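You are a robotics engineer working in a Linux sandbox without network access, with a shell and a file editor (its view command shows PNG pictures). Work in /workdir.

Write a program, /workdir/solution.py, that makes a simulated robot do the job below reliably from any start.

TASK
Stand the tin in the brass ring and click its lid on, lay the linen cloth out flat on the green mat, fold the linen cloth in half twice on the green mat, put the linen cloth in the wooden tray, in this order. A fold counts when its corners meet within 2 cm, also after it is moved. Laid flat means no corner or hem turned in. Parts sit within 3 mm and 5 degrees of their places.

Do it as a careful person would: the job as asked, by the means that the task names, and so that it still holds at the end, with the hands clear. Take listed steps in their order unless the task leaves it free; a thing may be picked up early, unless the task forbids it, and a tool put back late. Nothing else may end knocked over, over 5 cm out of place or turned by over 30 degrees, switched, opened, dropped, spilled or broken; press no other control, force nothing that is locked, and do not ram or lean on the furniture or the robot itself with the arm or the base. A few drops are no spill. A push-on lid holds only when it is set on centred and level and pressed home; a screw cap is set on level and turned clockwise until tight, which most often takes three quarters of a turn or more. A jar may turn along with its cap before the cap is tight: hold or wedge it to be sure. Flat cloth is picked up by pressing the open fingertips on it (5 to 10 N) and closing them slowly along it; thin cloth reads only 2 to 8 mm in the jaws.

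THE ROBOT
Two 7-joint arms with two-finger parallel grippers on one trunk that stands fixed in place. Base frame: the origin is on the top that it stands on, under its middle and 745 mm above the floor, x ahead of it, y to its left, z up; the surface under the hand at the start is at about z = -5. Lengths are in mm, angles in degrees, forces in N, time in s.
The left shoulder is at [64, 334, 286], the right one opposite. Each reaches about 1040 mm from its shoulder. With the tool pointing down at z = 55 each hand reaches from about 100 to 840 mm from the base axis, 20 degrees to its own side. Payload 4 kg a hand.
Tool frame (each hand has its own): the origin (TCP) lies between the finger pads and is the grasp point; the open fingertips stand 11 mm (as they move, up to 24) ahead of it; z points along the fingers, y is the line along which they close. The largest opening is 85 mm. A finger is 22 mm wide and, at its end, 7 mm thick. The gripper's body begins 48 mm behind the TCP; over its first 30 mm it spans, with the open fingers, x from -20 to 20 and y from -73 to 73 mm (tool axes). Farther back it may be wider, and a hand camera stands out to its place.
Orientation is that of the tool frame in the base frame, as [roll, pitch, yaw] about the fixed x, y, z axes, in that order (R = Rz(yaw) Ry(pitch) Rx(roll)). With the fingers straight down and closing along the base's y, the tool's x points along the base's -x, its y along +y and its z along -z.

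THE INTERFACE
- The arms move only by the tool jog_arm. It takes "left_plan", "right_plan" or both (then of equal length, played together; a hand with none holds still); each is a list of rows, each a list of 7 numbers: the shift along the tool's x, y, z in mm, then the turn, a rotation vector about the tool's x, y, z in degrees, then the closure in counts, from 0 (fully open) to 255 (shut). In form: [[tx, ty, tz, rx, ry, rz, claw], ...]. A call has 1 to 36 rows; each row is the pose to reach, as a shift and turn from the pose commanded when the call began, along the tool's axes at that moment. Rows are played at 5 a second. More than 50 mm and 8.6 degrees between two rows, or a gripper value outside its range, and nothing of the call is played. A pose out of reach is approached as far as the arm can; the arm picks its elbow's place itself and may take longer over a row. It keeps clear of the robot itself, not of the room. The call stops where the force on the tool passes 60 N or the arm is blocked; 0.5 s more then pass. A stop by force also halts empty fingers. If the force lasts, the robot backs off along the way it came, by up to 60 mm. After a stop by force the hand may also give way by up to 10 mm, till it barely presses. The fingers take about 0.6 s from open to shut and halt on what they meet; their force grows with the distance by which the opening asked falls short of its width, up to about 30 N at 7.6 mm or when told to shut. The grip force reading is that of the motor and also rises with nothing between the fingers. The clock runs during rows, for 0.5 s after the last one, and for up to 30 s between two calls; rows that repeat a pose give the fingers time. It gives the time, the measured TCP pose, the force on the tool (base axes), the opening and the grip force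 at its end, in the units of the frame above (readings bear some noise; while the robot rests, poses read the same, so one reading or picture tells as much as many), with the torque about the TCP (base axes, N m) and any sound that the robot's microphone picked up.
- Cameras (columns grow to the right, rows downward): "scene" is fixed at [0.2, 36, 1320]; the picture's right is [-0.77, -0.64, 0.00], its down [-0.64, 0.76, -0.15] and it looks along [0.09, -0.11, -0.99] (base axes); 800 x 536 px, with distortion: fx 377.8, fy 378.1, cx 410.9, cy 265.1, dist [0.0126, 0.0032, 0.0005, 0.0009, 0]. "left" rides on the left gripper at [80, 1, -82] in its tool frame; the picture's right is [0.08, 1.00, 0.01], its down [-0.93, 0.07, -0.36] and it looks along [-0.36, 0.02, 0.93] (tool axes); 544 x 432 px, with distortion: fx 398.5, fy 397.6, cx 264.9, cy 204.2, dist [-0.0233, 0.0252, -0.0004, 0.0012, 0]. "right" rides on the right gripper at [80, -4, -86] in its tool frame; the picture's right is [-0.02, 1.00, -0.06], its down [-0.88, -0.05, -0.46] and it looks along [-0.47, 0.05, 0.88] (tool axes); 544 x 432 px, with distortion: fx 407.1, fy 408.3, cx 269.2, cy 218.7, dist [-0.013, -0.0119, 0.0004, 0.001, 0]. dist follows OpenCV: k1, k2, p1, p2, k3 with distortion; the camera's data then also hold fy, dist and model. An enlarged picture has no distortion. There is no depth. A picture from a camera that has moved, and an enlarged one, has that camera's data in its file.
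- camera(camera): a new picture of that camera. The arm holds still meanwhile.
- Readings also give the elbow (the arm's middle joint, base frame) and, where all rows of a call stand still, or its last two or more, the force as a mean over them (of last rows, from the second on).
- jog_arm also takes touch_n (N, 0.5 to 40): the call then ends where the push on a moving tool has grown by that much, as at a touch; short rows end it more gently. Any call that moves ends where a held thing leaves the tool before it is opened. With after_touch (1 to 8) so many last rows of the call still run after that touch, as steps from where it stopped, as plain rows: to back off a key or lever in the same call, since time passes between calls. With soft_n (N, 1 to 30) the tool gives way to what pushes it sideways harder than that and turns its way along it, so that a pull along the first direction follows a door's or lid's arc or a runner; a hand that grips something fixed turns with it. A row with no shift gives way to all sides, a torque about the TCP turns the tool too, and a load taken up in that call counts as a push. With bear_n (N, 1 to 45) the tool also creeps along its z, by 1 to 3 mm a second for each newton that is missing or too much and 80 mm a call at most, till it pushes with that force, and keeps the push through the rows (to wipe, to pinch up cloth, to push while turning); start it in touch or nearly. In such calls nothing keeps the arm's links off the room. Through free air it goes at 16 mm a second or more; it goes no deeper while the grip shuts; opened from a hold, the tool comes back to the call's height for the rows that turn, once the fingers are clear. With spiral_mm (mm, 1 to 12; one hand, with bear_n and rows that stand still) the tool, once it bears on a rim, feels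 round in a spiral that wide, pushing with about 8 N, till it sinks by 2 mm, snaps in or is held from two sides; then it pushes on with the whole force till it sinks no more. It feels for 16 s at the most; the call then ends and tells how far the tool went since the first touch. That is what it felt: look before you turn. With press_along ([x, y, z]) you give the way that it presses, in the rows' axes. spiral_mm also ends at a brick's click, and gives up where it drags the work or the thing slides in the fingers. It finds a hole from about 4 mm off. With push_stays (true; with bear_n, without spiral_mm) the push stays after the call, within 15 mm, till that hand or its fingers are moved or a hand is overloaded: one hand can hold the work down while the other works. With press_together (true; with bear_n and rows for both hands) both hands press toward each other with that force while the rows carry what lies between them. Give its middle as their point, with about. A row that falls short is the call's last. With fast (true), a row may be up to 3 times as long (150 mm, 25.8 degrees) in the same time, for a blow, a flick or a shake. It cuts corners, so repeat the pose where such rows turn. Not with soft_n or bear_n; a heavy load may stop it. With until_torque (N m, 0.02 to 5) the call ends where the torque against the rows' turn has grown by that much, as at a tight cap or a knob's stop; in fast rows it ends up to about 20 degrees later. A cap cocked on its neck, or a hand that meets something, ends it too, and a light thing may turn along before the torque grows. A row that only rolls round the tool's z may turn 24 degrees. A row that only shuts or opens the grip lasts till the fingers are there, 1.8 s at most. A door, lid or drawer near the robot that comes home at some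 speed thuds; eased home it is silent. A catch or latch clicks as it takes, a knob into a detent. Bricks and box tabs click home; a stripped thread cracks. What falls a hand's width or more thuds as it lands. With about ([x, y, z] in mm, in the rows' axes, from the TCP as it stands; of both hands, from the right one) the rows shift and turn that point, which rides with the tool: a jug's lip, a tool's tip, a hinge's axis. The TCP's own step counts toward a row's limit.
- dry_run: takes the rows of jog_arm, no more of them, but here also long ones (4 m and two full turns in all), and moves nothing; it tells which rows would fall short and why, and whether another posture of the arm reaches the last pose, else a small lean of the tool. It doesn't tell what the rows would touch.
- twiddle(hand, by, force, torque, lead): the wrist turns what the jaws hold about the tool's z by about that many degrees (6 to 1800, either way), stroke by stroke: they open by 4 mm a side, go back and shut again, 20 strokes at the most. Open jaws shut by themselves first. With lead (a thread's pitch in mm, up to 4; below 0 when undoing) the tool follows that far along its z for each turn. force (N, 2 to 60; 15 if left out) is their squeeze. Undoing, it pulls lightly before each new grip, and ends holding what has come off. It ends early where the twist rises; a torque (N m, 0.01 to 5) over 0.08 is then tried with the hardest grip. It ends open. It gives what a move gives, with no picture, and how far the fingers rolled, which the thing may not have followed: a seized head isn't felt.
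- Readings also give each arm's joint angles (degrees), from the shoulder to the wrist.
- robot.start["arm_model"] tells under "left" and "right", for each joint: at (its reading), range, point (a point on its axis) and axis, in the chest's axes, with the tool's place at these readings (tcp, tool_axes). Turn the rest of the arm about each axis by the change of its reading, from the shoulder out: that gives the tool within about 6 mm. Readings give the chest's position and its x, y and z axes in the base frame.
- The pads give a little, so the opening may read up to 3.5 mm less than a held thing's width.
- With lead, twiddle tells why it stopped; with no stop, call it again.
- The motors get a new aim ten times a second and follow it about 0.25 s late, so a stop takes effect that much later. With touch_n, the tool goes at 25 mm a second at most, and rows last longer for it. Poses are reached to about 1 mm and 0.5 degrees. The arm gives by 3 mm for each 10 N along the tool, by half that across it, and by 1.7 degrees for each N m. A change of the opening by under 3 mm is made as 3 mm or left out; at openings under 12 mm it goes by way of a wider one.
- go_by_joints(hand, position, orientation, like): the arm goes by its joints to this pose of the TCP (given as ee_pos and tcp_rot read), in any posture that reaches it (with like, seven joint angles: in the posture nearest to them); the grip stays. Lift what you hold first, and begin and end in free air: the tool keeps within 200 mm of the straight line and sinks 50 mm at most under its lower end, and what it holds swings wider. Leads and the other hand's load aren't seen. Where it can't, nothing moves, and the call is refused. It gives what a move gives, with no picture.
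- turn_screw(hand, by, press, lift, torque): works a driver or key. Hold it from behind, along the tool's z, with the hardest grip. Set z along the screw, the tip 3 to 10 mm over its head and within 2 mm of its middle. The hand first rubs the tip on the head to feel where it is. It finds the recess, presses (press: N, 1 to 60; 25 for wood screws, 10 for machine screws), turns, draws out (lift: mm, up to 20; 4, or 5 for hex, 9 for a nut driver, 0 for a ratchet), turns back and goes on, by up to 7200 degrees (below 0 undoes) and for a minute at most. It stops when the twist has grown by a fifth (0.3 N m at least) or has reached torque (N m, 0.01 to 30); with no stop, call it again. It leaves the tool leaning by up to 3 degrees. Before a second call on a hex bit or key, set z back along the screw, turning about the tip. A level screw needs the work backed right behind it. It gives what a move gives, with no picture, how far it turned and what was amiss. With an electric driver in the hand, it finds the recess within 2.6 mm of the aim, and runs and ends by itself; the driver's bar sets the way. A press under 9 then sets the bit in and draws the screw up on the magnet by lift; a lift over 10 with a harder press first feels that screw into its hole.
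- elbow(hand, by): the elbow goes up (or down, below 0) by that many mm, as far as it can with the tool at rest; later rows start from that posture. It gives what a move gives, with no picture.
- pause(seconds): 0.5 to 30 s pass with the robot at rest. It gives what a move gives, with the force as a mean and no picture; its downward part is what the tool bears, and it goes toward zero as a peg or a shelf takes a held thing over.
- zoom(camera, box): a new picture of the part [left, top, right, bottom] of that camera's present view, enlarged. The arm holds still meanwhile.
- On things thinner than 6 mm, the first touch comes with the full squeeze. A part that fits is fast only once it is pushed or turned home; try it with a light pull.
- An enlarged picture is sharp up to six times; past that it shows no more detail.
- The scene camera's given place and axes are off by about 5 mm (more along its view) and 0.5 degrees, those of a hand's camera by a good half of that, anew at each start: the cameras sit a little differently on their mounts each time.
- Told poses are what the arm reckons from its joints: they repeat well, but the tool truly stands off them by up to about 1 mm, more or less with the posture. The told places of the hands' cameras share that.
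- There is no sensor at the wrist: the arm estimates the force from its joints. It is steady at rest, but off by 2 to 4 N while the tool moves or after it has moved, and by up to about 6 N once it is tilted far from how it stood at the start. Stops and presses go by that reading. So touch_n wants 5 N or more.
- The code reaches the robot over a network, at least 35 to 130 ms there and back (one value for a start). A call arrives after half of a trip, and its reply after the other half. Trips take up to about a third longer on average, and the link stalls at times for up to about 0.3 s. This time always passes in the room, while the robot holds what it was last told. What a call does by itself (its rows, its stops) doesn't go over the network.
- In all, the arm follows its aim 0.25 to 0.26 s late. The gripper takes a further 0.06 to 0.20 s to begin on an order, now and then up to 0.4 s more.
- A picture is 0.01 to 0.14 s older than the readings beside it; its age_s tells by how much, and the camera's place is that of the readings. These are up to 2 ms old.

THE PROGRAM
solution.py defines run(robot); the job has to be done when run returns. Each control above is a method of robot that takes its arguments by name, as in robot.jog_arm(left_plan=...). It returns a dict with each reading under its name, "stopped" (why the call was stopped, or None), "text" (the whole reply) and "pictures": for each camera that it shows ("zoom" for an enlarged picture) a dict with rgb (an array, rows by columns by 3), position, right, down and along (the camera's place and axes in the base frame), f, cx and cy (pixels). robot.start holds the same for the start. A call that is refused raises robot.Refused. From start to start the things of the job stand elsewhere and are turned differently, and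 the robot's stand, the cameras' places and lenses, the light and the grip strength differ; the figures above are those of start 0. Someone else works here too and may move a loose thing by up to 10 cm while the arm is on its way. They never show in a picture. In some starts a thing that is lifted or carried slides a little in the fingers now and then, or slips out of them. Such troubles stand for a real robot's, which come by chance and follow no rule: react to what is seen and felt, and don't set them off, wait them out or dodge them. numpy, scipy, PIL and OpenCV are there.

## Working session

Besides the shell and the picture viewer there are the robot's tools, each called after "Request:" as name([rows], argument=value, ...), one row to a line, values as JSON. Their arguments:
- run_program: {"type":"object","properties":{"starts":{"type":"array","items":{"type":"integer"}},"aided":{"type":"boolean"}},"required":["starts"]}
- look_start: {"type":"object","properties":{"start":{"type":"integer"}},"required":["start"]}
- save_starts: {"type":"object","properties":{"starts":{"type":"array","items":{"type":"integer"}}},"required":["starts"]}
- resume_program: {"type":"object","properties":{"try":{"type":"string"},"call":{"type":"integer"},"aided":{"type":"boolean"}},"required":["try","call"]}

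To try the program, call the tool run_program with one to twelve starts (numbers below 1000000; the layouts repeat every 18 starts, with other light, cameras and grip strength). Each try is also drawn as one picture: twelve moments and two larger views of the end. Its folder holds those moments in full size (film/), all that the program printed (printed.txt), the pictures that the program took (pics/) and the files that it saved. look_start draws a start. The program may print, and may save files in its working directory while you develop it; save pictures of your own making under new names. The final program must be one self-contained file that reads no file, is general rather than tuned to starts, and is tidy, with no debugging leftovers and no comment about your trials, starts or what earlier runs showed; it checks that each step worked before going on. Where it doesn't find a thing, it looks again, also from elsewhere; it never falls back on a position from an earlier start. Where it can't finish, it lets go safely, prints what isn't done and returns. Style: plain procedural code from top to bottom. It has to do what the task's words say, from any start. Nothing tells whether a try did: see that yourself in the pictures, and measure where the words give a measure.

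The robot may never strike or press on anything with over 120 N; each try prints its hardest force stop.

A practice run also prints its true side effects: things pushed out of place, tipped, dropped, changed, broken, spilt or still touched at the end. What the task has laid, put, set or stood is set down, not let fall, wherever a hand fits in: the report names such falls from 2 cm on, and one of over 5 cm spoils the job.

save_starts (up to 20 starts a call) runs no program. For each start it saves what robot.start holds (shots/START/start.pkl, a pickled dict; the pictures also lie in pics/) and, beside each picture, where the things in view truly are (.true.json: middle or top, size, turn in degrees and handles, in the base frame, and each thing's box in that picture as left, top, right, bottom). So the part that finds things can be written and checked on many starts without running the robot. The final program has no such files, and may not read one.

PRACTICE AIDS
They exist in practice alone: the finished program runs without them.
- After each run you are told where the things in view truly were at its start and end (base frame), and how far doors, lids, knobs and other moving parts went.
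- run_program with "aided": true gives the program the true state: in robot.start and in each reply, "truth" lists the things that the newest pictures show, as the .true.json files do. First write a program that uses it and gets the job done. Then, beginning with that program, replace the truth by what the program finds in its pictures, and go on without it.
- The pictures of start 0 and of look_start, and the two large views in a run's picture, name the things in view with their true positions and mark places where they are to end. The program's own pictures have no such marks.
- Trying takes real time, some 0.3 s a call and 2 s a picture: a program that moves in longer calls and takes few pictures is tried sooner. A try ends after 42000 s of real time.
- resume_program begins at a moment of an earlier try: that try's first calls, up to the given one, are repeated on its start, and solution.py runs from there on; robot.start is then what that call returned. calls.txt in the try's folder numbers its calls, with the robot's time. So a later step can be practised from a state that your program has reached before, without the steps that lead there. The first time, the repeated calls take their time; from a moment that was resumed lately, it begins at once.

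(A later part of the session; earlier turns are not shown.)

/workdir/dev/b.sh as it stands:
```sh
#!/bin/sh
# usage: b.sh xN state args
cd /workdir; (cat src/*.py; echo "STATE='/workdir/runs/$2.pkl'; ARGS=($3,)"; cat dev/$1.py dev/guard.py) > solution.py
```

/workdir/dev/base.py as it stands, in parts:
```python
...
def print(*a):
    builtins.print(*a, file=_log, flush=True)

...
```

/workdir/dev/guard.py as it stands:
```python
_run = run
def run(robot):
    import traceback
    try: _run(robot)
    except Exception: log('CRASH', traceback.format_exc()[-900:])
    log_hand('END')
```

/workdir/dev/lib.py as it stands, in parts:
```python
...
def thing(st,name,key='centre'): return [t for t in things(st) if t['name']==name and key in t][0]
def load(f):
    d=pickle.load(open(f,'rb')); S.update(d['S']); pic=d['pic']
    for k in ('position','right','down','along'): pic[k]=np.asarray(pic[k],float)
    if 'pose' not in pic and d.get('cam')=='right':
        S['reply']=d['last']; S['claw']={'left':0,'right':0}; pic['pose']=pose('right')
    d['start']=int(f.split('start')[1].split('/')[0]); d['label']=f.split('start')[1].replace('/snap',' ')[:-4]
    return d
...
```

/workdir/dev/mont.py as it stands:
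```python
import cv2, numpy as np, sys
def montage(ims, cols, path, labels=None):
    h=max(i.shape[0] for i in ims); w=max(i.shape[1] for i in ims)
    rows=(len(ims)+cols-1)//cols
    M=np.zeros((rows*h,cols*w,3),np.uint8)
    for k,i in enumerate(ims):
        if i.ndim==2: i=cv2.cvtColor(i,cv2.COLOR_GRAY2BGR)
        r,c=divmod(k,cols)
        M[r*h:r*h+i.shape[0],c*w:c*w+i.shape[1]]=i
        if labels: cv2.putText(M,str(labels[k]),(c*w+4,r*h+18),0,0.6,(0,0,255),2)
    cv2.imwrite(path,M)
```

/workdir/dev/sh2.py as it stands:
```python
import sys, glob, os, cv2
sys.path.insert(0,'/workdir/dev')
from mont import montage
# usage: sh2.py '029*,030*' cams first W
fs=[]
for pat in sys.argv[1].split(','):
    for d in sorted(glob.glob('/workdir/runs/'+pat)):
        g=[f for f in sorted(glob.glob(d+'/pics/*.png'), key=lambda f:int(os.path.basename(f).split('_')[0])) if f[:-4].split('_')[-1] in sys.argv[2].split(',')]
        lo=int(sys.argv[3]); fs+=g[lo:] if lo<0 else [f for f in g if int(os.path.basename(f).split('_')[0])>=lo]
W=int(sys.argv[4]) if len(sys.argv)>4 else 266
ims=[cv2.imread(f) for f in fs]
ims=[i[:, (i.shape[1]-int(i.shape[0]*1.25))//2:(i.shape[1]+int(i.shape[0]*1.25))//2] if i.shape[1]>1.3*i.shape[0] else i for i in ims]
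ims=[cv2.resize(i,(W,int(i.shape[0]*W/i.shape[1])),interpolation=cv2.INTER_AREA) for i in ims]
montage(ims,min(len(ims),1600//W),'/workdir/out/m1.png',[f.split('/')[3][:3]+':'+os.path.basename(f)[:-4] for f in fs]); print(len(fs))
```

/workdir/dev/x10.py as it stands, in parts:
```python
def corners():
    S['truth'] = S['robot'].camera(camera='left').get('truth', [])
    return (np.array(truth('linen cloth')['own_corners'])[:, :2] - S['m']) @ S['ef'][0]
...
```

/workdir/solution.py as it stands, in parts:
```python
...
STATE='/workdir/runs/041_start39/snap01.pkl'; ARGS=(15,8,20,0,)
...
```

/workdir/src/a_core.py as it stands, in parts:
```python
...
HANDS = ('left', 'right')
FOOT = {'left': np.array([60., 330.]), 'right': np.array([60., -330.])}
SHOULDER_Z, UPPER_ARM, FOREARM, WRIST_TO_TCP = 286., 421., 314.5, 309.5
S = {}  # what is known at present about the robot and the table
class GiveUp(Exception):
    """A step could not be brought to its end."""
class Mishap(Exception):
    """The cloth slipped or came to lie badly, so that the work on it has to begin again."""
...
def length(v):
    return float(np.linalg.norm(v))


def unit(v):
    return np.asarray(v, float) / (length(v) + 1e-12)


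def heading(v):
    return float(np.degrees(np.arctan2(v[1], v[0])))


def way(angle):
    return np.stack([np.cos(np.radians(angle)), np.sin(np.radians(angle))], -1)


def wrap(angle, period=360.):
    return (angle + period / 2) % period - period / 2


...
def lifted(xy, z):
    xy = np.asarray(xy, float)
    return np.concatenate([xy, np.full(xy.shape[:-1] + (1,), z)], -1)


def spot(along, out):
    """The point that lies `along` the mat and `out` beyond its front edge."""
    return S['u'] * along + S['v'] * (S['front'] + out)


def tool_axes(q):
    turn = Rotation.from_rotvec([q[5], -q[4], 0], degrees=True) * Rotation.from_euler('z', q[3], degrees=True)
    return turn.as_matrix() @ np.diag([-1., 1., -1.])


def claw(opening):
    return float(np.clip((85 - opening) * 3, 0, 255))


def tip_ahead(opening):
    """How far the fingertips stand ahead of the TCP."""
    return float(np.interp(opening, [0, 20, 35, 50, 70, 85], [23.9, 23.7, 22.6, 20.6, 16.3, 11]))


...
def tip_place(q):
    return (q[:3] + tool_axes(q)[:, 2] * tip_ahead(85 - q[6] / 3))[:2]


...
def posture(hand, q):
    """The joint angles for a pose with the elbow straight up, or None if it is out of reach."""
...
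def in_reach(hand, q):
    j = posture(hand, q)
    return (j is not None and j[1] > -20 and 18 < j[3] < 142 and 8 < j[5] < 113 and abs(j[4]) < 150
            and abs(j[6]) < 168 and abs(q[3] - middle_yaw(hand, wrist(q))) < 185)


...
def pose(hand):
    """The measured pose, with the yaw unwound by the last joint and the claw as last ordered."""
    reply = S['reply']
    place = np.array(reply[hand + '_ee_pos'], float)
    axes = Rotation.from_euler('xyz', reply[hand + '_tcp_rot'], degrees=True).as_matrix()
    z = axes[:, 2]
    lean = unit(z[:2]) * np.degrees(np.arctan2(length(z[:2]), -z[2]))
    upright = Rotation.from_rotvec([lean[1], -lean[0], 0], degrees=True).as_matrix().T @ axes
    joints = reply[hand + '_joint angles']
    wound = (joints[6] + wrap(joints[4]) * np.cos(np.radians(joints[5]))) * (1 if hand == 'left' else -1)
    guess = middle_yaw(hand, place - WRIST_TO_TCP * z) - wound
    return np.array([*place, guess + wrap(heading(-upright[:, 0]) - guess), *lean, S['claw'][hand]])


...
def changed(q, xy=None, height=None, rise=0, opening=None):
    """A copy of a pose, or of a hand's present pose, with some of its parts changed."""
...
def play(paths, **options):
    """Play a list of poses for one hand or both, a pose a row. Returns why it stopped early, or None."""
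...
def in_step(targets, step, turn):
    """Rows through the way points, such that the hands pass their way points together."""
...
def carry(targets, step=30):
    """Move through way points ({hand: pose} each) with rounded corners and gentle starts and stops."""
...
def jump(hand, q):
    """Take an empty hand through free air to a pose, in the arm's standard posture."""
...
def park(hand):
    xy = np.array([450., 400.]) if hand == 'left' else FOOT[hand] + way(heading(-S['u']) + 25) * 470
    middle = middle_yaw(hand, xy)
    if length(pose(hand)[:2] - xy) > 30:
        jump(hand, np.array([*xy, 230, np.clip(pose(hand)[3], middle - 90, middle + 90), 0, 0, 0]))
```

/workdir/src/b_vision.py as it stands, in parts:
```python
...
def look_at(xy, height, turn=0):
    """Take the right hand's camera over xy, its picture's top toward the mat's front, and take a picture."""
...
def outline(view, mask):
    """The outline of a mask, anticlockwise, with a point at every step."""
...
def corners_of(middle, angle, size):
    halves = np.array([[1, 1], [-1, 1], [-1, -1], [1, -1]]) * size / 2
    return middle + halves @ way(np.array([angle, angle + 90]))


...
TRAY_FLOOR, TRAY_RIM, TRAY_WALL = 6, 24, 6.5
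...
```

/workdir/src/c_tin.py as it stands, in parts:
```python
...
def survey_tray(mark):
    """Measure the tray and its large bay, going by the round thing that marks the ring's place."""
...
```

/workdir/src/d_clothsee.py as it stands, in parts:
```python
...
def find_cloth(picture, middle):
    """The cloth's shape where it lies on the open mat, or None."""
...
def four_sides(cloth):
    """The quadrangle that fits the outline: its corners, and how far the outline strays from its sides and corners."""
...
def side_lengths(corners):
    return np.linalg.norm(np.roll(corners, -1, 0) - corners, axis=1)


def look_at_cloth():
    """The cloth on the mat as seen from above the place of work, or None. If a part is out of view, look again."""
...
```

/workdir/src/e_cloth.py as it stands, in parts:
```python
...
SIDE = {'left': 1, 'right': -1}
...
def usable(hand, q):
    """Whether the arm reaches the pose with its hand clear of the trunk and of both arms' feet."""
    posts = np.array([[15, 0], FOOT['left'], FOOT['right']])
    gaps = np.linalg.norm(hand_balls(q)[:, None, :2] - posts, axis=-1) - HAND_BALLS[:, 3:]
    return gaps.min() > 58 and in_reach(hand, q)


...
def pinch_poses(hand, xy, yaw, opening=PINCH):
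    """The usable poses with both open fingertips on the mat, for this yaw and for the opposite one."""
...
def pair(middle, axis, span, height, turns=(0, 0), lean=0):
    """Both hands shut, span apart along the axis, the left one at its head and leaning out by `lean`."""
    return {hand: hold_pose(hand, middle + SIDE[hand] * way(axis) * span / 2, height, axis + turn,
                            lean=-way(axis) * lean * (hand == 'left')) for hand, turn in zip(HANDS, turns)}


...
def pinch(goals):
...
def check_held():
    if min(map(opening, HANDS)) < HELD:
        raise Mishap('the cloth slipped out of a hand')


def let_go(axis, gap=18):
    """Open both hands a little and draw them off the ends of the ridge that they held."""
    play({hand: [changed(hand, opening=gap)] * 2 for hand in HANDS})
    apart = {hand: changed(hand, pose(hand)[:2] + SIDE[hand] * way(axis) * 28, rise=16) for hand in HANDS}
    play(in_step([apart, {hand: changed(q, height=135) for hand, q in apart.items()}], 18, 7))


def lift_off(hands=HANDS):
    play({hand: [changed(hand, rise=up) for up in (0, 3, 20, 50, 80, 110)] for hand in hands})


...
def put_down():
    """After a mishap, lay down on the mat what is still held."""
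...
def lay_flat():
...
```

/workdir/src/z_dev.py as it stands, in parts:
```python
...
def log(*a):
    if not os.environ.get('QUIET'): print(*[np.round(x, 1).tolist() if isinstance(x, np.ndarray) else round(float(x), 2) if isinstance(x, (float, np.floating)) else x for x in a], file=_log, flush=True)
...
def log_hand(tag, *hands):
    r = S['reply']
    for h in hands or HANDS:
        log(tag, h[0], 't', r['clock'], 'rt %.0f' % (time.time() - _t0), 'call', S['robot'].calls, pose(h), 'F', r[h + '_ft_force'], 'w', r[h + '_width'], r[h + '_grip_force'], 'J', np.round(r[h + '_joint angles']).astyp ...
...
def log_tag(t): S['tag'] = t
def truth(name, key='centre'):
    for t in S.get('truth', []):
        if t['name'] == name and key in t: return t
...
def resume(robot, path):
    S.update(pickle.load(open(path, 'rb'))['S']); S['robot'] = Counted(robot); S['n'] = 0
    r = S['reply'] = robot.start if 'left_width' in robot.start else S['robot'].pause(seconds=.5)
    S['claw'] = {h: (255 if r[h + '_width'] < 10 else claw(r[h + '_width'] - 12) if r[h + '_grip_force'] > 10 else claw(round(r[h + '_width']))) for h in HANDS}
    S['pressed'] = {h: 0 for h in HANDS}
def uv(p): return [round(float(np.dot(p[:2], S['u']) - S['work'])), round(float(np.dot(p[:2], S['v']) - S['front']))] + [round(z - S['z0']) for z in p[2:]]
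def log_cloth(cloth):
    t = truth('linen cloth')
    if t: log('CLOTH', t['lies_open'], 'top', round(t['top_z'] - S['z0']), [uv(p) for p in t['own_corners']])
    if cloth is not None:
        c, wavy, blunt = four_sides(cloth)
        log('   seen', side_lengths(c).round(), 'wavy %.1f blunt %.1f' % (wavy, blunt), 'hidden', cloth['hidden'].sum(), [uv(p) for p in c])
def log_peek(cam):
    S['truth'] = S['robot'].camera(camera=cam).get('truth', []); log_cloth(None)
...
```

View /workdir/out/m1.png

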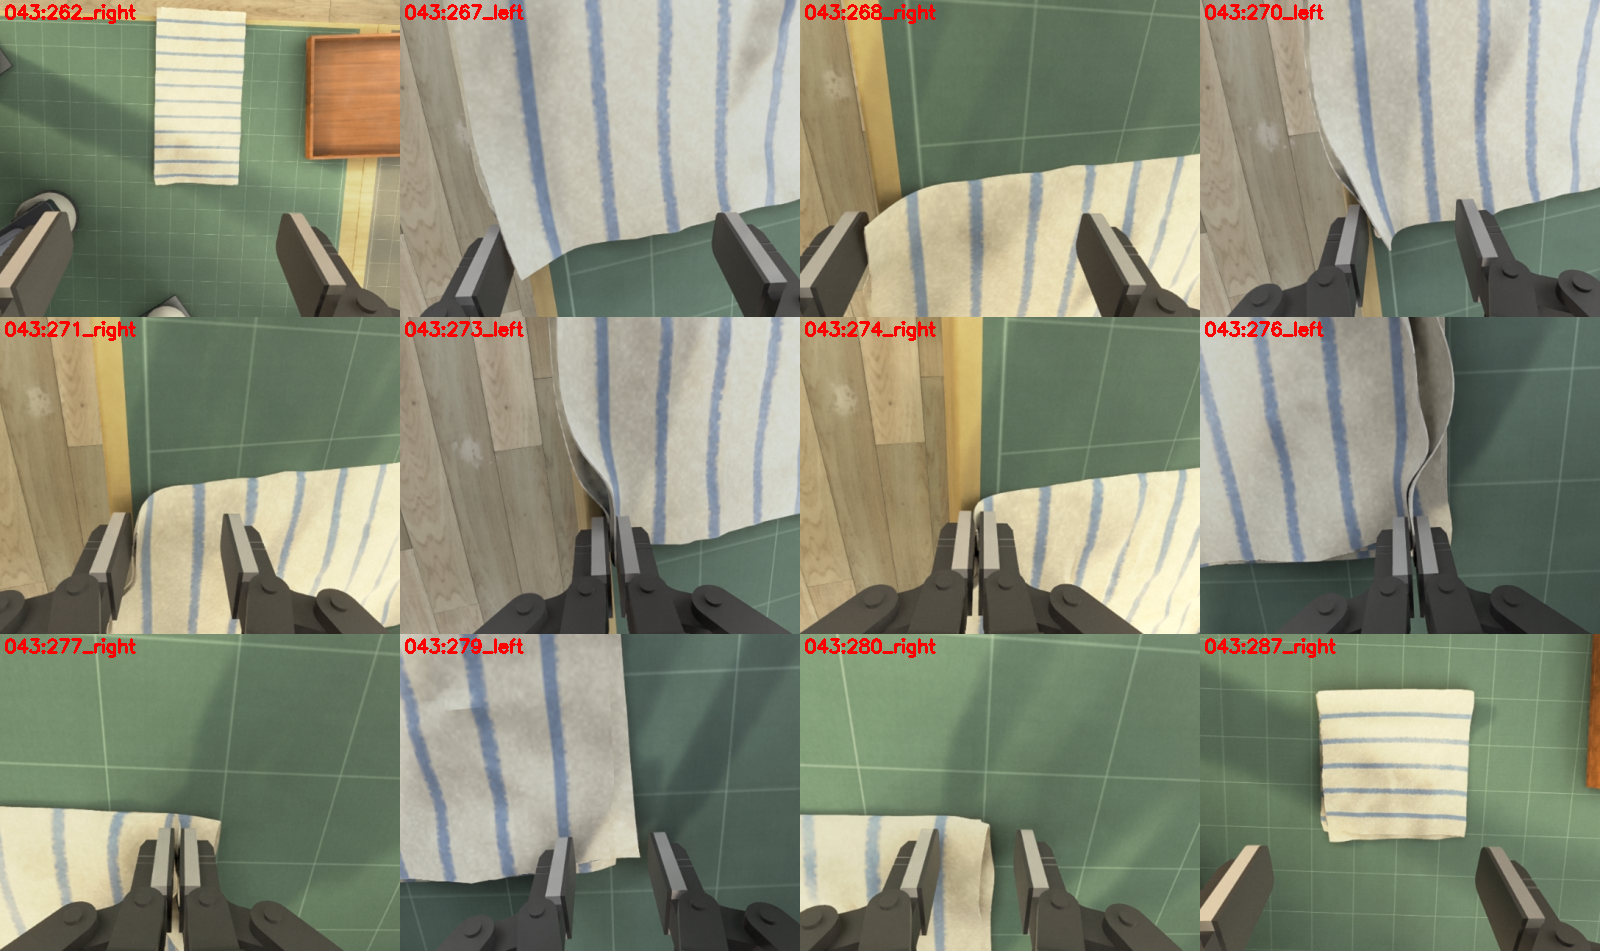

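```bash
cd /workdir; cat > dev/x16.py <<'EOF'
def state(tag, cam='left'):
    S['truth'] = S['robot'].camera(camera=cam).get('truth', [])
    t = truth('linen cloth'); P = np.array(t['own_corners'])
    r = S['reply']; log(tag, 'call', S['robot'].calls, [(r[h + '_width'], r[h + '_grip_force']) for h in HANDS], 'top', round(t['top_z'] - S['z0']), t['lies_open'], [uv(p) for p in P], 'GAP %.0f' % np.linalg.norm(P[:, None] - P, axis=-1).max())
def finger_pose(side, xy, height, yaw, opening, lean):
    q = np.array([0, 0, 0, yaw, *lean, claw(opening)]); axes = tool_axes(q)
    q[:3] = lifted(xy, S['z0'] + height + 11 * abs(axes[2, 0])) - side * axes[:, 1] * opening / 2 - axes[:, 2] * tip_ahead(opening)
    return q
def rows(steps): return {hand: [s[hand] for s in steps] for hand in HANDS}
def to_tray(corners, depth, tilt, splay):
    front = corners[np.argsort(corners @ S['v'])][2:]; left, right = front[np.argsort(-front @ S['u'])]
    middle, axis, span, half = (left + right) / 2, heading(left - right), length(left - right) - 30, S['side'] / 2
    middle = middle + way(axis + 90) * depth
    def both(middle, a, z, w=0, tilt=0):
        return {hand: finger_pose(1, middle + SIDE[hand] * way(a) * span / 2, z, a, w, way(a + 90) * tilt - way(a) * splay * (hand == 'left')) for hand in HANDS}
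    W = depth + 10
    for hand in ('right', 'left'): jump(hand, both(middle, axis, 115, W, tilt)[hand] + np.r_[S['u'] * 50 * (hand == 'left'), 0, 0, 0, 0, 0])
    play(in_step([both(middle, axis, z, W, tilt) for z in (40, 20, 12, 8, 5.5)], 20, 7)); state('pinned'); state('pinned', 'right'); log_hand('pinned')
    play(rows([both(middle, axis, max(3, w * np.sin(np.radians(tilt)) - 1), w, tilt) for w in np.linspace(W, 16, 6)])); state('half'); state('half', 'right'); log_hand('half')
    play(rows([both(middle, axis, 4, w, tilt) for w in (13, 0, 0)])); state('shut'); state('shut', 'right'); log_hand('shut')
    carry([both(middle + way(axis + 90) * d, axis, z, 0, tilt) for d, z in ((0, 25), (50, half + 15))], 18); state('hung')
    bay, a, size = S['bay']; f = way(a - 90)
    end = bay + f * (half / 2 - depth + 8); rim = bay - f * (size[1] / 2 + TRAY_WALL)
    log(posture('right', both(end, a, 12)['right']), posture('left', both(end, a, 12)['left']))
    carry([both(rim - f * 22, a, half + 15)], 20)
    carry([both(rim - f * 22, a, half - depth + 12), both(rim + f * 15, a, half - depth), both(end - f * 30, a, 45), both(end, a, 25), both(end, a, TRAY_FLOOR + 7)], 16)
    state('laid'); state('laid', 'right'); log_hand('laid')
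    play(rows([both(end, a, TRAY_FLOOR + 7, w) for w in (13, 20, 20)])); state('open'); state('open', 'right')
    lift_off(); park('left')
    look_at(bay, 330); state('end', 'scene')
def run(robot):
    resume(robot, STATE)
    c = four_sides(find_cloth(pickle.load(open(STATE, 'rb'))['pic'], spot(S['work'], -175)))[0]
    to_tray(c, *ARGS)
EOF
sh dev/b.sh x16 043_start39/snap01 "26,10,14"
```

```text
(no output)
```

Request:
resume_program(try="043_start39", call=243, aided=true)

```text
start 39: the program ran to its end; ended at 585 s after 29 calls; force stops 0; side effects: none; picture: runs/044_start39/film.png
truly, at the start (base frame, mm): wooden tray middle [683.0, -161.0, 8.0], turned 149.0 degrees; wax tin middle [672.0, -189.0, 17.0], turned 149.0 degrees; tin lid middle [604.0, -136.0, 8.0], turned 149.0 degrees; linen cloth middle [493.0, -361.0, 17.0], its own corners [[508.0, -340.0, -4.0], [500.0, -236.0, 10.0], [395.0, -400.0, -4.0], [558.0, -458.0, -4.0]], 27% lying open; green mat top [123.0, -26.0, -4.0], turned 145.0 degrees; wooden tray top [650.0, -141.0, 2.0], turned 149.0 degrees; wooden reglet middle [724.0, -490.0, 5.0], turned 164.0 degrees; letter i block middle [726.0, -385.0, 7.0], turned 137.0 degrees; spring quoin middle [674.0, -645.0, 13.0], turned 141.0 degrees
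truly, at the end (base frame, mm): wooden tray middle [683.0, -161.0, 8.0], turned 149.0 degrees; wax tin middle [765.0, -234.0, 17.0], turned 149.0 degrees; tin lid middle [765.0, -234.0, 29.0], turned 148.0 degrees; linen cloth middle [649.0, -139.0, 4.0], its own corners [[547.0, -169.0, 6.0], [543.0, -164.0, 2.0], [541.0, -168.0, 3.0], [540.0, -169.0, 4.0]], 26% lying open; green mat top [123.0, -26.0, -4.0], turned 145.0 degrees; wooden tray top [650.0, -141.0, 2.0], turned 149.0 degrees; letter i block middle [726.0, -385.0, 7.0], turned 137.0 degrees; star block middle [781.0, -446.0, 7.0], turned 145.0 degrees
```

```bash
cd /workdir; grep -v "^END" runs/044_start39/log.txt | cut -c1-190; python3 dev/sh2.py '044*' left,right -12 400; tail -1 runs/044_start39/calls.txt | cut -c1-100
```

```text
pinned call 6 [(36.5, 0.2), (36.0, 0.0)] top 16 0.27 [[77, -312, 4], [79, -314, 0], [84, -314, 1], [76, -326, 5]] GAP 15
pinned call 7 [(36.5, 0.2), (36.0, 0.0)] top 16 0.27 [[77, -312, 4], [79, -314, 0], [84, -314, 1], [76, -326, 5]] GAP 15
pinned l t 550.5 rt 93 call 7 [301.3, 68.6, 24.1, 147.3, 6.5, -15.9, 147.0] F [-0.8, 0.0, 6.3] w 36.5 0.2 J [21, 38, -26, 139, -39, -12, 32]
pinned r t 550.5 rt 93 call 7 [426.8, -11.5, 22.4, 147.2, -5.3, -8.4, 147.0] F [0.4, 0.8, 2.7] w 36.0 0.0 J [43, 50, 1, 87, 2, 53, -77]
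half call 9 [(15.2, 0.7), (15.5, 0.5)] top 17 0.26 [[77, -311, 4], [79, -314, 0], [84, -313, 1], [77, -323, 5]] GAP 13
half call 10 [(15.2, 0.7), (15.5, 0.5)] top 17 0.26 [[77, -311, 4], [79, -314, 0], [84, -313, 1], [77, -323, 5]] GAP 13
half l t 552.4 rt 101 call 10 [296.6, 61.9, 23.8, 147.1, 5.8, -15.9, 207.0] F [1.0, 2.8, 5.2] w 15.2 0.7 J [23, 38, -25, 138, -40, -11, 32]
half r t 552.4 rt 101 call 10 [420.9, -19.7, 22.0, 146.9, -5.7, -8.0, 207.0] F [2.0, 3.7, 1.0] w 15.5 0.5 J [42, 49, 0, 89, 2, 51, -76]
shut call 12 [(4.8, 5.9), (2.8, 27.2)] top 21 0.24 [[74, -317, 4], [78, -317, 0], [82, -318, 1], [76, -328, 3]] GAP 12
shut call 13 [(4.8, 5.9), (2.8, 27.2)] top 21 0.24 [[74, -317, 4], [78, -317, 0], [82, -318, 1], [76, -328, 3]] GAP 12
shut l t 553.8 rt 108 call 13 [290.8, 53.4, 26.0, 147.0, 6.5, -16.2, 255.0] F [-0.7, 0.7, 0.0] w 4.8 5.9 J [25, 38, -26, 138, -41, -12, 31]
shut r t 553.8 rt 108 call 13 [416.9, -26.8, 24.1, 147.0, -5.6, -8.6, 255.0] F [1.9, 1.9, -1.8] w 2.8 27.2 J [42, 48, 1, 90, 3, 51, -77]
hung call 15 [(4.8, 5.8), (2.8, 27.0)] top 202 0.05 [[74, -239, 39], [78, -228, 35], [79, -236, 33], [79, -239, 31]] GAP 12
[17.0, 75.2, 0.0, 24.4, -0.0, 80.4, -48.0] [34.1, 55.4, 0.0, 72.0, 1.2, 38.7, -4.0]
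laid call 18 [(4.8, 6.7), (2.8, 27.0)] top 31 0.24 [[-253, -212, 10], [-247, -210, 6], [-248, -214, 7], [-247, -216, 8]] GAP 8
laid call 19 [(4.8, 6.7), (2.8, 27.0)] top 31 0.24 [[-253, -212, 10], [-247, -210, 6], [-248, -214, 7], [-247, -216, 8]] GAP 8
laid l t 567.9 rt 186 call 19 [618.3, -43.1, 36.0, 148.9, 11.8, -7.2, 255.0] F [-0.5, -1.3, 0.0] w 4.8 6.7 J [42, 56, 17, 72, -21, 41, 11]
laid r t 567.9 rt 186 call 19 [744.7, -120.0, 32.5, 149.0, 0.1, 0.1, 255.0] F [-1.9, 2.1, -0.5] w 2.8 27.0 J [18, 75, 4, 25, -4, 80, -47]
open call 21 [(20.0, 0.0), (19.5, 0.0)] top 19 0.26 [[-255, -211, 10], [-249, -209, 6], [-249, -214, 7], [-249, -215, 8]] GAP 8
open call 22 [(20.0, 0.0), (19.5, 0.0)] top 19 0.26 [[-255, -211, 10], [-249, -209, 6], [-249, -214, 7], [-249, -215, 8]] GAP 8
   ! 573.1 {'right hand out of reach, approached as far as the arm can': 'row 6 (row 6: joint 4 at its end (1 is at the shoulder); short by 21.0 mm and 0.0 degrees)'}
  snap 1 cloth call 28 t 584.8
end call 29 [(85.2, 0.2), (85.2, 0.2)] top 19 0.26 [[-255, -211, 10], [-249, -209, 6], [-249, -214, 7], [-249, -215, 8]] GAP 8
12
272 585.0 s camera
```

View /workdir/out/m1.png

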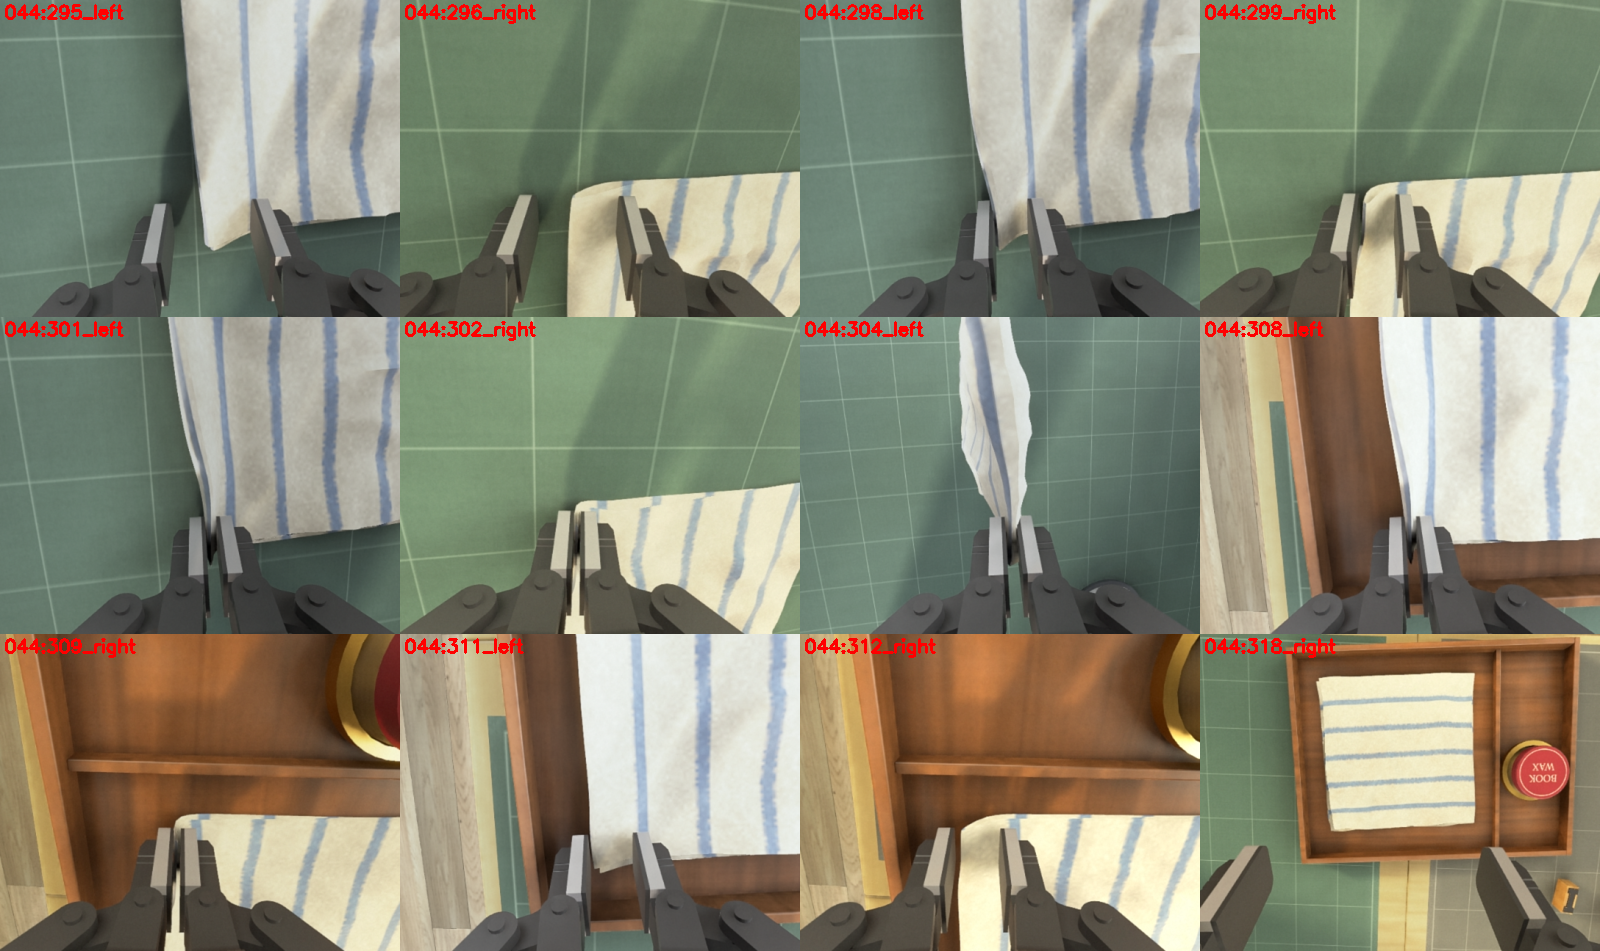

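```bash
cd /workdir; cat dev/geo2.py dev/lib.py dev/cl_view.py dev/sum.sh; ls shots | tr '\n' ' '; ls runs | grep -c . ; du -sh runs
```

```text
from lib import *
for st in range(18):
    m=thing(st,'green mat','top'); t=thing(st,'wooden tray')
    u,v=way(m['yaw']),way(m['yaw']-90); c=np.array(m['top'][:2]); F=c@v+340
    tc=corners_of(np.array(t['centre'][:2]),t['yaw'],np.array(t['size'][:2]))
    work=max((tc@u).max()+195,FOOT['right']@u-50)
    f=lambda p:(int(p@u-work),int(p@v-F))
    print(st,'yaw',round(m['yaw']),'F',round(F),'work',round(work),'pole',f(np.zeros(2)),'Lfoot',f(FOOT['left']),'Rfoot',f(FOOT['right']),'tray end',int((tc@u).max()-work),'mat end',int(c@u-480-work), 'tray turn', round(wrap(t['yaw']-m['yaw'],90)))
import os,glob,json,sys
os.environ['OFFLINE']='1'
sys.path.insert(0,'/workdir/dev')
from mont import montage
for _f in sorted(glob.glob('/workdir/src/*.py')): exec(compile(open(_f).read(),_f,'exec'))
def things(st):
    return sum([json.load(open(f'/workdir/shots/{st%18}/pics/000_{c}.true.json'))['things'] for c in('scene','left','right')],[])+[dict(name='green mat',top=[240,153,-4],size=[960,680],yaw=102)]
def thing(st,name,key='centre'): return [t for t in things(st) if t['name']==name and key in t][0]
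def load(f):
    d=pickle.load(open(f,'rb')); S.update(d['S']); pic=d['pic']
    for k in ('position','right','down','along'): pic[k]=np.asarray(pic[k],float)
    if 'pose' not in pic and d.get('cam')=='right':
        S['reply']=d['last']; S['claw']={'left':0,'right':0}; pic['pose']=pose('right')
    d['start']=int(f.split('start')[1].split('/')[0]); d['label']=f.split('start')[1].replace('/snap',' ')[:-4]
    return d
def snaps(pat,tags=None):
    for f in sorted(glob.glob(f'/workdir/runs/{pat}/snap*.pkl')):
        d=load(f)
        if tags is None or d['tag'] in tags.split(','): yield d
def bgr(view): return np.uint8(np.clip(np.exp(view['colour'])-8,0,255))[...,::-1].copy()
import os; os.environ['QUIET']='1'
from lib import *
# usage: cl_view.py 'pattern[@lo:hi],...' cols [lo:hi per run] [half]; env TAGS, EDGE=1 draws found outline, ALL=1 keeps repeated looks
pat,cols=sys.argv[1],int(sys.argv[2]); half=float(sys.argv[4]) if len(sys.argv)>4 else 270
W=int(os.environ.get('WIDE',1600))//cols; ims=[];lab=[]
for p in pat.split(','):
  p,_,rng=p.partition('@'); sl=slice(*[int(x) if x else None for x in (rng or (sys.argv[3] if len(sys.argv)>3 else ':')).split(':')])
  for r in sorted(glob.glob('/workdir/runs/'+p),key=lambda r:(r.split('_start')[0],int(r.split('start')[1]))):
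    fs=[]; last=None
    for f in sorted(glob.glob(r+'/snap*.pkl'),key=lambda f:int(f.split('snap')[1][:-4])):
        d=pickle.load(open(f,'rb'))
        if d['tag'] in os.environ.get('TAGS','cloth').split(','):
            if last is not None and d['call']-last<=3 and not os.environ.get('ALL'): fs.pop()
            fs.append(f); last=d['call']
    for f in fs[sl]:
        d=load(f); pic=d['pic']; t=np.linspace(-half,half,2*W)
        c=S['bay'][0] if d['tag']=='bay' else spot(S['work'],-170 if half>190 else -half+25)
        G=c+t[None,:,None]*-S['u']+t[:,None,None]*-S['v']
        col,seen=sample(pic,G,S['z0']); im=cv2.resize(np.uint8(np.clip(np.exp(col)-8,0,255))[...,::-1]*seen[...,None],(W,W),interpolation=cv2.INTER_AREA)
        px=lambda p:(int(W/2-(p-c)@S['u']*W/2/half),int(W/2-(p-c)@S['v']*W/2/half))
        T=truth('linen cloth')
        for k,p in enumerate(T['own_corners'] if T else []):
            cv2.circle(im,px(shadow(pic,p,S['z0'])),3,[(0,0,255),(0,140,255),(255,0,255),(255,0,0)][k],1)
        if os.environ.get('EDGE'):
            cl=find_cloth(pic,spot(S['work'],-175))
            if cl:
                for p,h in zip(cl['edge'][::2],cl['hidden'][::2]): cv2.circle(im,px(p),0,(0,0,255) if h else (0,0,0),1)
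        cv2.putText(im,d['label']+(' %.0f'%(100*T['lies_open']) if T else ''),(2,12),0,.42,(0,0,255),1)
        ims.append(im)
montage(ims,cols,'/workdir/out/m1.png')
for d in $(ls -d /workdir/runs/$1* | sort -t t -k4 -n); do echo -n "$(basename $d | sed 's/.*start//'): "; awk '/^CLOTH/{printf "%d ",$2*100+.5} /^span/{printf "(%d%s) ",$2,$3} /^MISHAP/{printf "[M:%s %s %s] ",$3,$4,$NF} /^pull back/{printf "PB "} /^pull in/{printf "PI "} /^fetch/{printf "F "} /^shake/{printf "SH "} /^FOLD/{printf "%s ",$1} /^NOTE/{$1="";printf "{%s } ",$0} /^TRAY/{printf "TRAY "} /^both layers l/{printf "w=%s ",$22} /out of reach/{printf "OOR "} /refused/{printf "REF "} /^seated/{printf "spiral "} /^moved/{printf "moved "} /left the tool/{printf "SLIP "} /^take/{printf "%s ",$2} /Error|GiveUp:|Mishap:/{printf "<<%s>> ",$0} /^END r/{printf "t=%d rt=%s",$4,$6}' $d/log.txt; echo; done
0 1 10 11 12 13 14 15 16 17 2 3 4 5 6 7 8 9 101
1.9G	runs
```

```bash
cd /workdir; cp -r src src_026; cat > src/f_fold.py <<'EOF'
# ---------------------------------------------------------------- folding the cloth and putting it away

OVERHANG = 14  # how far the end of the once folded cloth is laid over the table's edge
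SCOOP_TILT = 15
SPLAY = {'left': 11, 'right': 0}  # keeps the left hand's camera off the right hand


def finger_pose(finger, xy, height, yaw, opening, tilt, splay):
    """The pose with the 'front' or the 'rear' fingertip at xy; tilt points the fingers to the rear, splay to the tray."""
    q = np.array([0, 0, 0, yaw, 0, 0, claw(opening)], float)
    axes = Rotation.from_euler('ZXY', [yaw, tilt, splay], degrees=True).as_matrix() @ np.diag([-1., 1., -1.])
    turned, q[4:6] = yaw_and_lean(axes)
    q[3] += wrap(turned - yaw)
    q[:3] = (lifted(xy, S['z0'] + height + 11 * abs(axes[2, 0])) - axes[:, 2] * tip_ahead(opening)
             + axes[:, 1] * opening / (2 if finger == 'front' else -2))
    return q


def play_rows(rows):
    if play({hand: [row[hand] for row in rows] for hand in HANDS}):
        raise Mishap('a move with the cloth was stopped')


def reach_over(goals):
    """Bring both empty hands side by side."""
    jump('right', goals['right'])
    jump('left', changed(goals['left'], goals['left'][:2] + S['u'] * 30))


def ends_of(corners):
    """The rear and the front corners, the left one first in each pair."""
    order = corners[np.argsort(corners @ S['v'])]
    return [two[np.argsort(-two @ S['u'])] for two in (order[:2], order[2:])]


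def folded_ends(cloth, square):
    """The ends of the folded cloth. Layers that do not cover each other show in the size of its outline."""
    if cloth is None:
        raise Mishap('the folded cloth was not found')
    corners, wavy, blunt = four_sides(cloth)
    rear, front = ends_of(corners)
    sizes = side_lengths(corners) if square else np.array([length(left - right) for left, right in (rear, front)])
    excess = sizes - S['side'] / 2
    log('NOTE', 'excess', excess.round(), 'wavy %.0f blunt %.0f' % (wavy, blunt), 'gap', log_gap(square))
    if excess.min() < -9 or excess.max() > (14 if square else 11) or wavy > 10 or blunt > 12:
        raise Mishap('the folded cloth\'s corners do not meet')
    return rear, front


def scoop_pose(hand, along, out, height, opening):
    xy = spot(along, S['table edge'] + out)
    return finger_pose('front', xy, height, heading(S['u']), opening, SCOOP_TILT, SPLAY[hand])


def crease_place():
    """How far along the mat the first crease is to lie: near the tray, and in the right hand's reach at the edge."""
    def strain(along):
        joints = posture('right', scoop_pose('right', along + 14, -8, 8, 0))
        return (99 if joints is None else max(32 - joints[3], 0)) + abs(along - S['work'] + 160) / 100

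    return min(np.arange(0, 300, 5) + (corners_of(*S['tray']) @ S['u']).max() + 35, key=strain)


def fold_once(corners):
    """Lift the cloth by the middles of two opposite hems and lay it across the mat, one end over the table's edge."""
    middles = (corners + np.roll(corners, -1, 0)) / 2
    left, right = middles[np.argmax(middles @ S['u']) - np.array([0, 2])]
    middle, axis, span = (left + right) / 2, heading(left - right), length(left - right) - 26
    axis, across, turns = heading(S['u']) + wrap(axis - heading(S['u'])), heading(S['u']) - 90, (0, 180)
    goals = {hand: q for hand, turn in zip(HANDS, turns)
             for q in pinch_poses(hand, middle + SIDE[hand] * way(axis) * span / 2, axis) if abs(q[3] - axis - turn) < 1}
    if len(goals) < 2:
        raise Mishap('the middles of the hems are out of reach')
    pinch(goals)
    half = S['side'] / 2
    rest = spot(crease_place() + 16, S['table edge'] + OVERHANG - half + 2)
    air = rest + S['u'] * 215 + S['v'] * 25

    def at(xy, angle, height):
        return pair(xy, angle, span - 2, height, turns)

    carry([at(middle, axis, 30), at(middle, axis, half + 15)], 25)
    check_held()
    carry([at(middle + (air - middle) * t, axis + (across - axis) * t, half + 15) for t in np.linspace(0, 1, 9)], 25)
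    carry([at(rest + (air - rest) * t, across, height) for t, height in ((.86, half - 25), (.23, 25), (.12, 8), (0, 6))], 18)
    check_held()
    log_hand('laid')
    let_go(across)
    log('FOLD1')
    return folded_ends(look_at_cloth(rest + S['u'] * 65 - S['v'] * 25, 480), square=False)


def scoop(places):
    """Lift the overhanging end with each hand's front finger and shut the rear finger on it."""
    def at(out, height, opening):
        return {hand: scoop_pose(hand, along, out, height, opening) for hand, along in zip(HANDS, places)}

    reach_over(at(-30, 110, 85))
    play(in_step([at(0, 50, 85), at(24, 20, 85), at(24, 0, 85), at(20, -15, 85)], 20, 7))
    play(in_step([at(7, -15, 85), at(3, -5, 85), at(3, 4, 85)], 5, 7))
    log_hand('under'); log_peek('left')
    play_rows([at(3 - 11 * t, 5 + 5 * t, 85 - 45 * t) for t in np.linspace(0, 1, 7)]
              + [at(-8, 5 + w / 8, w) for w in (33, 26, 19, 13, 0, 0)])
    log_hand('scooped'); log_peek('left')
    check_held()
    return np.array([spot(along, S['table edge'] - 8) for along in places])


def fold_again(rear, front):
    """Take both layers of the overhanging end by its corners and lay it on the other end."""
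    half, square = S['side'] / 2, heading(S['u'])
    overhang = rear @ S['v'] + S['side'] - 2 - S['front'] - S['table edge']
    log('overhang', overhang)
    if np.abs(overhang - OVERHANG + 4).max() > 13:
        raise Mishap('the end of the cloth does not lie at the table\'s edge')
    held = scoop(front @ S['u'] + [-14, 14])
    turn, span = wrap(heading(rear[0] - rear[1]) - square), length(held[0] - held[1]) + 5
    goal = rear.mean(0) + way(square + turn) * [[span / 2], [-span / 2]] + way(square + turn - 90) * 20

    def one(k, t, height, opening, tilt):
        return finger_pose('front', held[k] + (goal[k] - held[k]) * t, height, square + turn * t, opening,
                           SCOOP_TILT + (tilt - SCOOP_TILT) * t, SPLAY[HANDS[k]])

    tilts = [next((tilt for tilt in range(0, 24, 2) if usable(hand, one(k, 1, 9, 34, tilt))), 24)
             for k, hand in enumerate(HANDS)]

    def at(t, height, opening=0):
        return {hand: one(k, t, height, opening, tilts[k]) for k, hand in enumerate(HANDS)}

    carry([at(.02, 35), at(.42, .8 * half), at(.58, .8 * half), at(.97, 30), at(1, 20), at(1, 9)], 16)
    log_hand('over'); log_peek('left')
    check_held()
    play({hand: [at(1, 9, w)[hand] for w in (13, 20, 27, 34, 34)] for hand in HANDS})
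    lift_off()
    log('FOLD2', tilts)
    return rear.mean(0) + S['v'] * half / 2


def least_splay(hand, places, yaw, lowest):
    """The least splay with which the hand reaches these places (xy, height)."""
    for splay in range(lowest, 60):
        joints = [posture(hand, finger_pose('rear', xy, height, yaw, 0, 0, splay)) for xy, height in places]
        if all(j is not None and j[3] > 27 for j in joints):
            return splay
    raise GiveUp('the tray is out of the %s hand\'s reach' % hand)


def put_in_tray(rear, front):
    """Take the folded cloth by the ends of its last crease and draw it in over the tray's rear rim."""
    half, flap, square = S['side'] / 2, 26, heading(S['u'])
    axis, span = square + wrap(heading(front[0] - front[1]) - square), length(front[0] - front[1]) - 30
    middle = front.mean(0) + way(axis + 90) * flap
    bay, angle, size = S['bay']
    angle = square + wrap(angle - square)
    ahead = way(angle - 90)
    rim, rest = bay - ahead * (size[1] / 2 + TRAY_WALL), bay + ahead * (half / 2 - flap + 7)
    splays = {}
    for hand in ('right', 'left'):
        aside = SIDE[hand] * way(angle) * span / 2
        places = [(rim + aside, half + 15), (rest + aside, 45)]
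        splays[hand] = least_splay(hand, places, angle, splays.get('right', -14) + 14)
    log('splays', splays)

    def at(xy, yaw, height, opening=0, tilt=0):
        return {hand: finger_pose('rear', xy + way(yaw) * (SIDE[hand] * span / 2 - splay / 10), height, yaw,
                                  opening, tilt, splay) for hand, splay in splays.items()}

    reach_over(at(middle, axis, 115, flap + 10, 10))
    play(in_step([at(middle, axis, height, flap + 10, 10) for height in (40, 20, 12, 8, 5.5)], 20, 7))
    log_hand('pinned')
    play_rows([at(middle, axis, max(3, w / 5.8 - 1), w, 10) for w in np.linspace(flap + 10, 16, 6)]
              + [at(middle, axis, 4, w, 10) for w in (13, 0, 0)])
    log_hand('crease'); log_peek('left')
    check_held()
    carry([at(middle, axis, 25, 0, 10), at(middle + way(axis + 90) * 50, axis, half + 15, 0, 10)], 18)
    check_held()
    carry([at(rim - ahead * 22, angle, half + 15)], 20)
    carry([at(rim - ahead * 22, angle, half - flap + 12), at(rim + ahead * 15, angle, half - flap),
           at(rest - ahead * 30, angle, 45), at(rest, angle, 25), at(rest, angle, TRAY_FLOOR + 7)], 16)
    log_hand('in tray'); log_peek('left')
    play({hand: [at(rest, angle, TRAY_FLOOR + up, w)[hand] for up, w in ((7, 13), (7, 20), (7, 20), (12, 20), (40, 20))]
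          for hand in HANDS})
    play(in_step([{hand: changed(hand, pose(hand)[:2] + S['u'] * 45 - S['v'] * 30, rise=90) for hand in HANDS}], 25, 7))
    park('left')
    log('TRAY'); log_tag('bay')
    cloth = find_cloth_in_bay(look_at(bay, 360))
    log_cloth(cloth)
    folded_ends(cloth, square=True)
    if cloth['hidden'].mean() > .2:
        raise Mishap('the cloth lies on the tray\'s rim')


def fold_and_put_away():
    for attempt in range(8):
        try:
            middle = fold_again(*fold_once(lay_flat(unfold=attempt > 0)))
            park('left')
            survey_tray('lid on the tin')
            return put_in_tray(*folded_ends(look_at_cloth(middle, 380), square=True))
        except Mishap as mishap:
            log('MISHAP', mishap)
            put_down()
    raise GiveUp('the cloth could not be folded and put away neatly')


EOF
python3 - <<'EOF'
import re
def sub(f, a, b, n=1):
    s=open(f).read(); assert s.count(a)>=1, (f,a); open(f,'w').write(s.replace(a,b,n))
sub('/workdir/src/a_core.py', '''def claw(opening):''', '''def yaw_and_lean(axes):
    z = axes[:, 2]
    lean = unit(z[:2]) * np.degrees(np.arctan2(length(z[:2]), -z[2]))
    upright = Rotation.from_rotvec([lean[1], -lean[0], 0], degrees=True).as_matrix().T @ axes
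    return heading(-upright[:, 0]), lean


def claw(opening):''')
sub('/workdir/src/a_core.py', '''    z = axes[:, 2]
    lean = unit(z[:2]) * np.degrees(np.arctan2(length(z[:2]), -z[2]))
    upright = Rotation.from_rotvec([lean[1], -lean[0], 0], degrees=True).as_matrix().T @ axes
    joints = reply''', '''    yaw, lean = yaw_and_lean(axes)
    joints = reply''')
sub('/workdir/src/a_core.py', '''place - WRIST_TO_TCP * z) - wound
    return np.array([*place, guess + wrap(heading(-upright[:, 0]) - guess)''', '''place - WRIST_TO_TCP * axes[:, 2]) - wound
    return np.array([*place, guess + wrap(yaw - guess)''')
EOF
cd dev; cat > geo3.py <<'EOF'
import os; os.environ['QUIET']='1'
import lib
from lib import *
# play the folds on a kinematic stand-in and report rows that are not usable
def setup(st):
    m=thing(st,'green mat','top'); t=thing(st,'wooden tray'); b=thing(st,'wooden tray','top')
    u,v=way(m['yaw']),way(m['yaw']-90); c=np.array(m['top'][:2])
    S.update({'u': u, 'v': v, 'front': c @ v + 340, 'back': c @ v - 340, 'end': c @ u - 480, 'far end': c @ u + 480, 'z0': m['top'][2], 'tray': (np.array(t['centre'][:2]), t['yaw'], np.array(t['size'][:2])), 'bay': (np.array(b['top'][:2]), b['yaw'], np.array(b['size'])), 'side':335,'table edge':11.4,'pressed':{h:0 for h in HANDS},'claw':{h:0 for h in HANDS}})
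    S['work'] = max((corners_of(*S['tray']) @ S['u']).max() + 195, FOOT['right'] @ S['u'] - 50)
P={}; bad={}; stage=['']
def note(h,q):
    P[h]=q; S['claw'][h]=q[6]
    if not usable(h,q):
        j=posture(h,q); bad.setdefault((stage[0],h[0]),[]).append((uv(lifted(tip_place(q),q[2]-24)), None if j is None else ('post' if in_reach(h,q) else j[[3,4,5,6]].round().astype(int).tolist())))
def play(paths,**k):
    for h,p in paths.items():
        for q in p: note(h,q)
lib.play=play; lib.pose=lambda h:P[h].copy(); lib.opening=lambda h:2; lib.jump=note; lib.log_hand=lib.log_peek=lib.log_cloth=lib.park=lib.look_at=lib.look_at_cloth=lambda *a,**k:None; lib.folded_ends=lambda *a,**k:None; lib.find_cloth_in_bay=lambda *a:{'hidden':np.zeros(3)}
_ls=lib.least_splay; sp=[]
lib.least_splay=lambda *a:(sp.append(_ls(*a)),sp[-1])[1]
for st in range(18):
    setup(st); bad.clear(); sp.clear()
    stage[0]='f1'; fold_once(corners_of(spot(S['work'],-172),heading(S['u']),np.array([335,335])))
    a=crease_place(); E=lambda o:np.array([spot(a+170,o),spot(a,o)])
    stage[0]='f2'; fold_again(E(-312),E(-4))
    stage[0]='tr'; put_in_tray(E(-318),E(-150))
    print(st,'crease',round(a-S['work']),'splays',sp,{k:(len(v),v[len(v)//2]) for k,v in bad.items()})
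EOF
python3 geo3.py
```

```text
0 crease -160 splays [0, 21] {('tr', 'l'): (22, ([-7, -166, 3], [121, -121, 8, 111]))}
1 crease -160 splays [0, 14] {}
2 crease -160 splays [0, 14] {}
3 crease 24 splays [2, 16] {('f1', 'l'): (2, ([154, -172, -13], [137, 0, 8, -18])), ('f2', 'l'): (74, ([181, -38, 65], [144, -52, 25, 85])), ('tr', 'l'): (32, ([178, -168, 3], [160, -169, 37, 159]))}
4 crease -161 splays [0, 33] {('f1', 'l'): (5, ([-145, 41, 75], [11, 0, 93, 102])), ('tr', 'l'): (23, ([-10, -176, 6], [118, -159, 18, 151]))}
5 crease -161 splays [0, 35] {('f1', 'r'): (1, ([-34, -281, 79], [142, -1, 26, 25])), ('tr', 'l'): (34, ([-10, -170, 4], [120, -174, 22, 160]))}
6 crease -156 splays [12, 26] {('tr', 'l'): (28, ([-4, -168, 3], [131, -165, 20, 154]))}
7 crease -160 splays [0, 15] {('f1', 'r'): (1, ([-144, -322, 22], [143, 0, 12, 37]))}
8 crease -160 splays [0, 28] {('f1', 'r'): (7, ([-33, -281, 79], [143, -2, 29, 20])), ('f1', 'l'): (5, ([-144, 41, 75], [12, 0, 90, 102])), ('tr', 'l'): (3, ([-8, -182, 44], [110, -87, 7, 79]))}
9 crease -160 splays [0, 28] {('f1', 'l'): (5, ([-144, 41, 76], [10, 0, 87, 107]))}
10 crease -160 splays [0, 20] {('f1', 'r'): (9, ([-33, -281, 80], [144, -5, 33, 6])), ('tr', 'l'): (2, ([-7, -176, 6], [115, -69, 8, 60]))}
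11 crease -160 splays [0, 25] {('f1', 'l'): (5, ([-144, 41, 75], [10, 0, 93, 102]))}
12 crease -160 splays [0, 24] {('f1', 'r'): (6, ([-33, -281, 80], [143, -1, 30, 24])), ('tr', 'l'): (20, ([-7, -166, 3], [110, -95, 5, 83]))}
13 crease -160 splays [0, 22] {('f1', 'r'): (7, ([-33, -281, 80], [143, -3, 31, 16])), ('f1', 'l'): (1, ([-144, 41, 111], [15, 0, 94, 102]))}
14 crease -158 splays [0, 37] {('f1', 'l'): (1, ([-142, 41, 111], [14, 0, 94, 99])), ('tr', 'l'): (38, ([-6, -176, 5], [121, -174, 26, 162]))}
15 crease -162 splays [0, 19] {}
16 crease -162 splays [0, 53] {('f1', 'l'): (3, ([-146, 41, 93], [14, 0, 86, 102])), ('tr', 'l'): (45, ([-12, -179, 27], [127, -177, 53, 168]))}
17 crease -160 splays [0, 16] {('f1', 'l'): (6, ([-144, 41, 76], None))}
```

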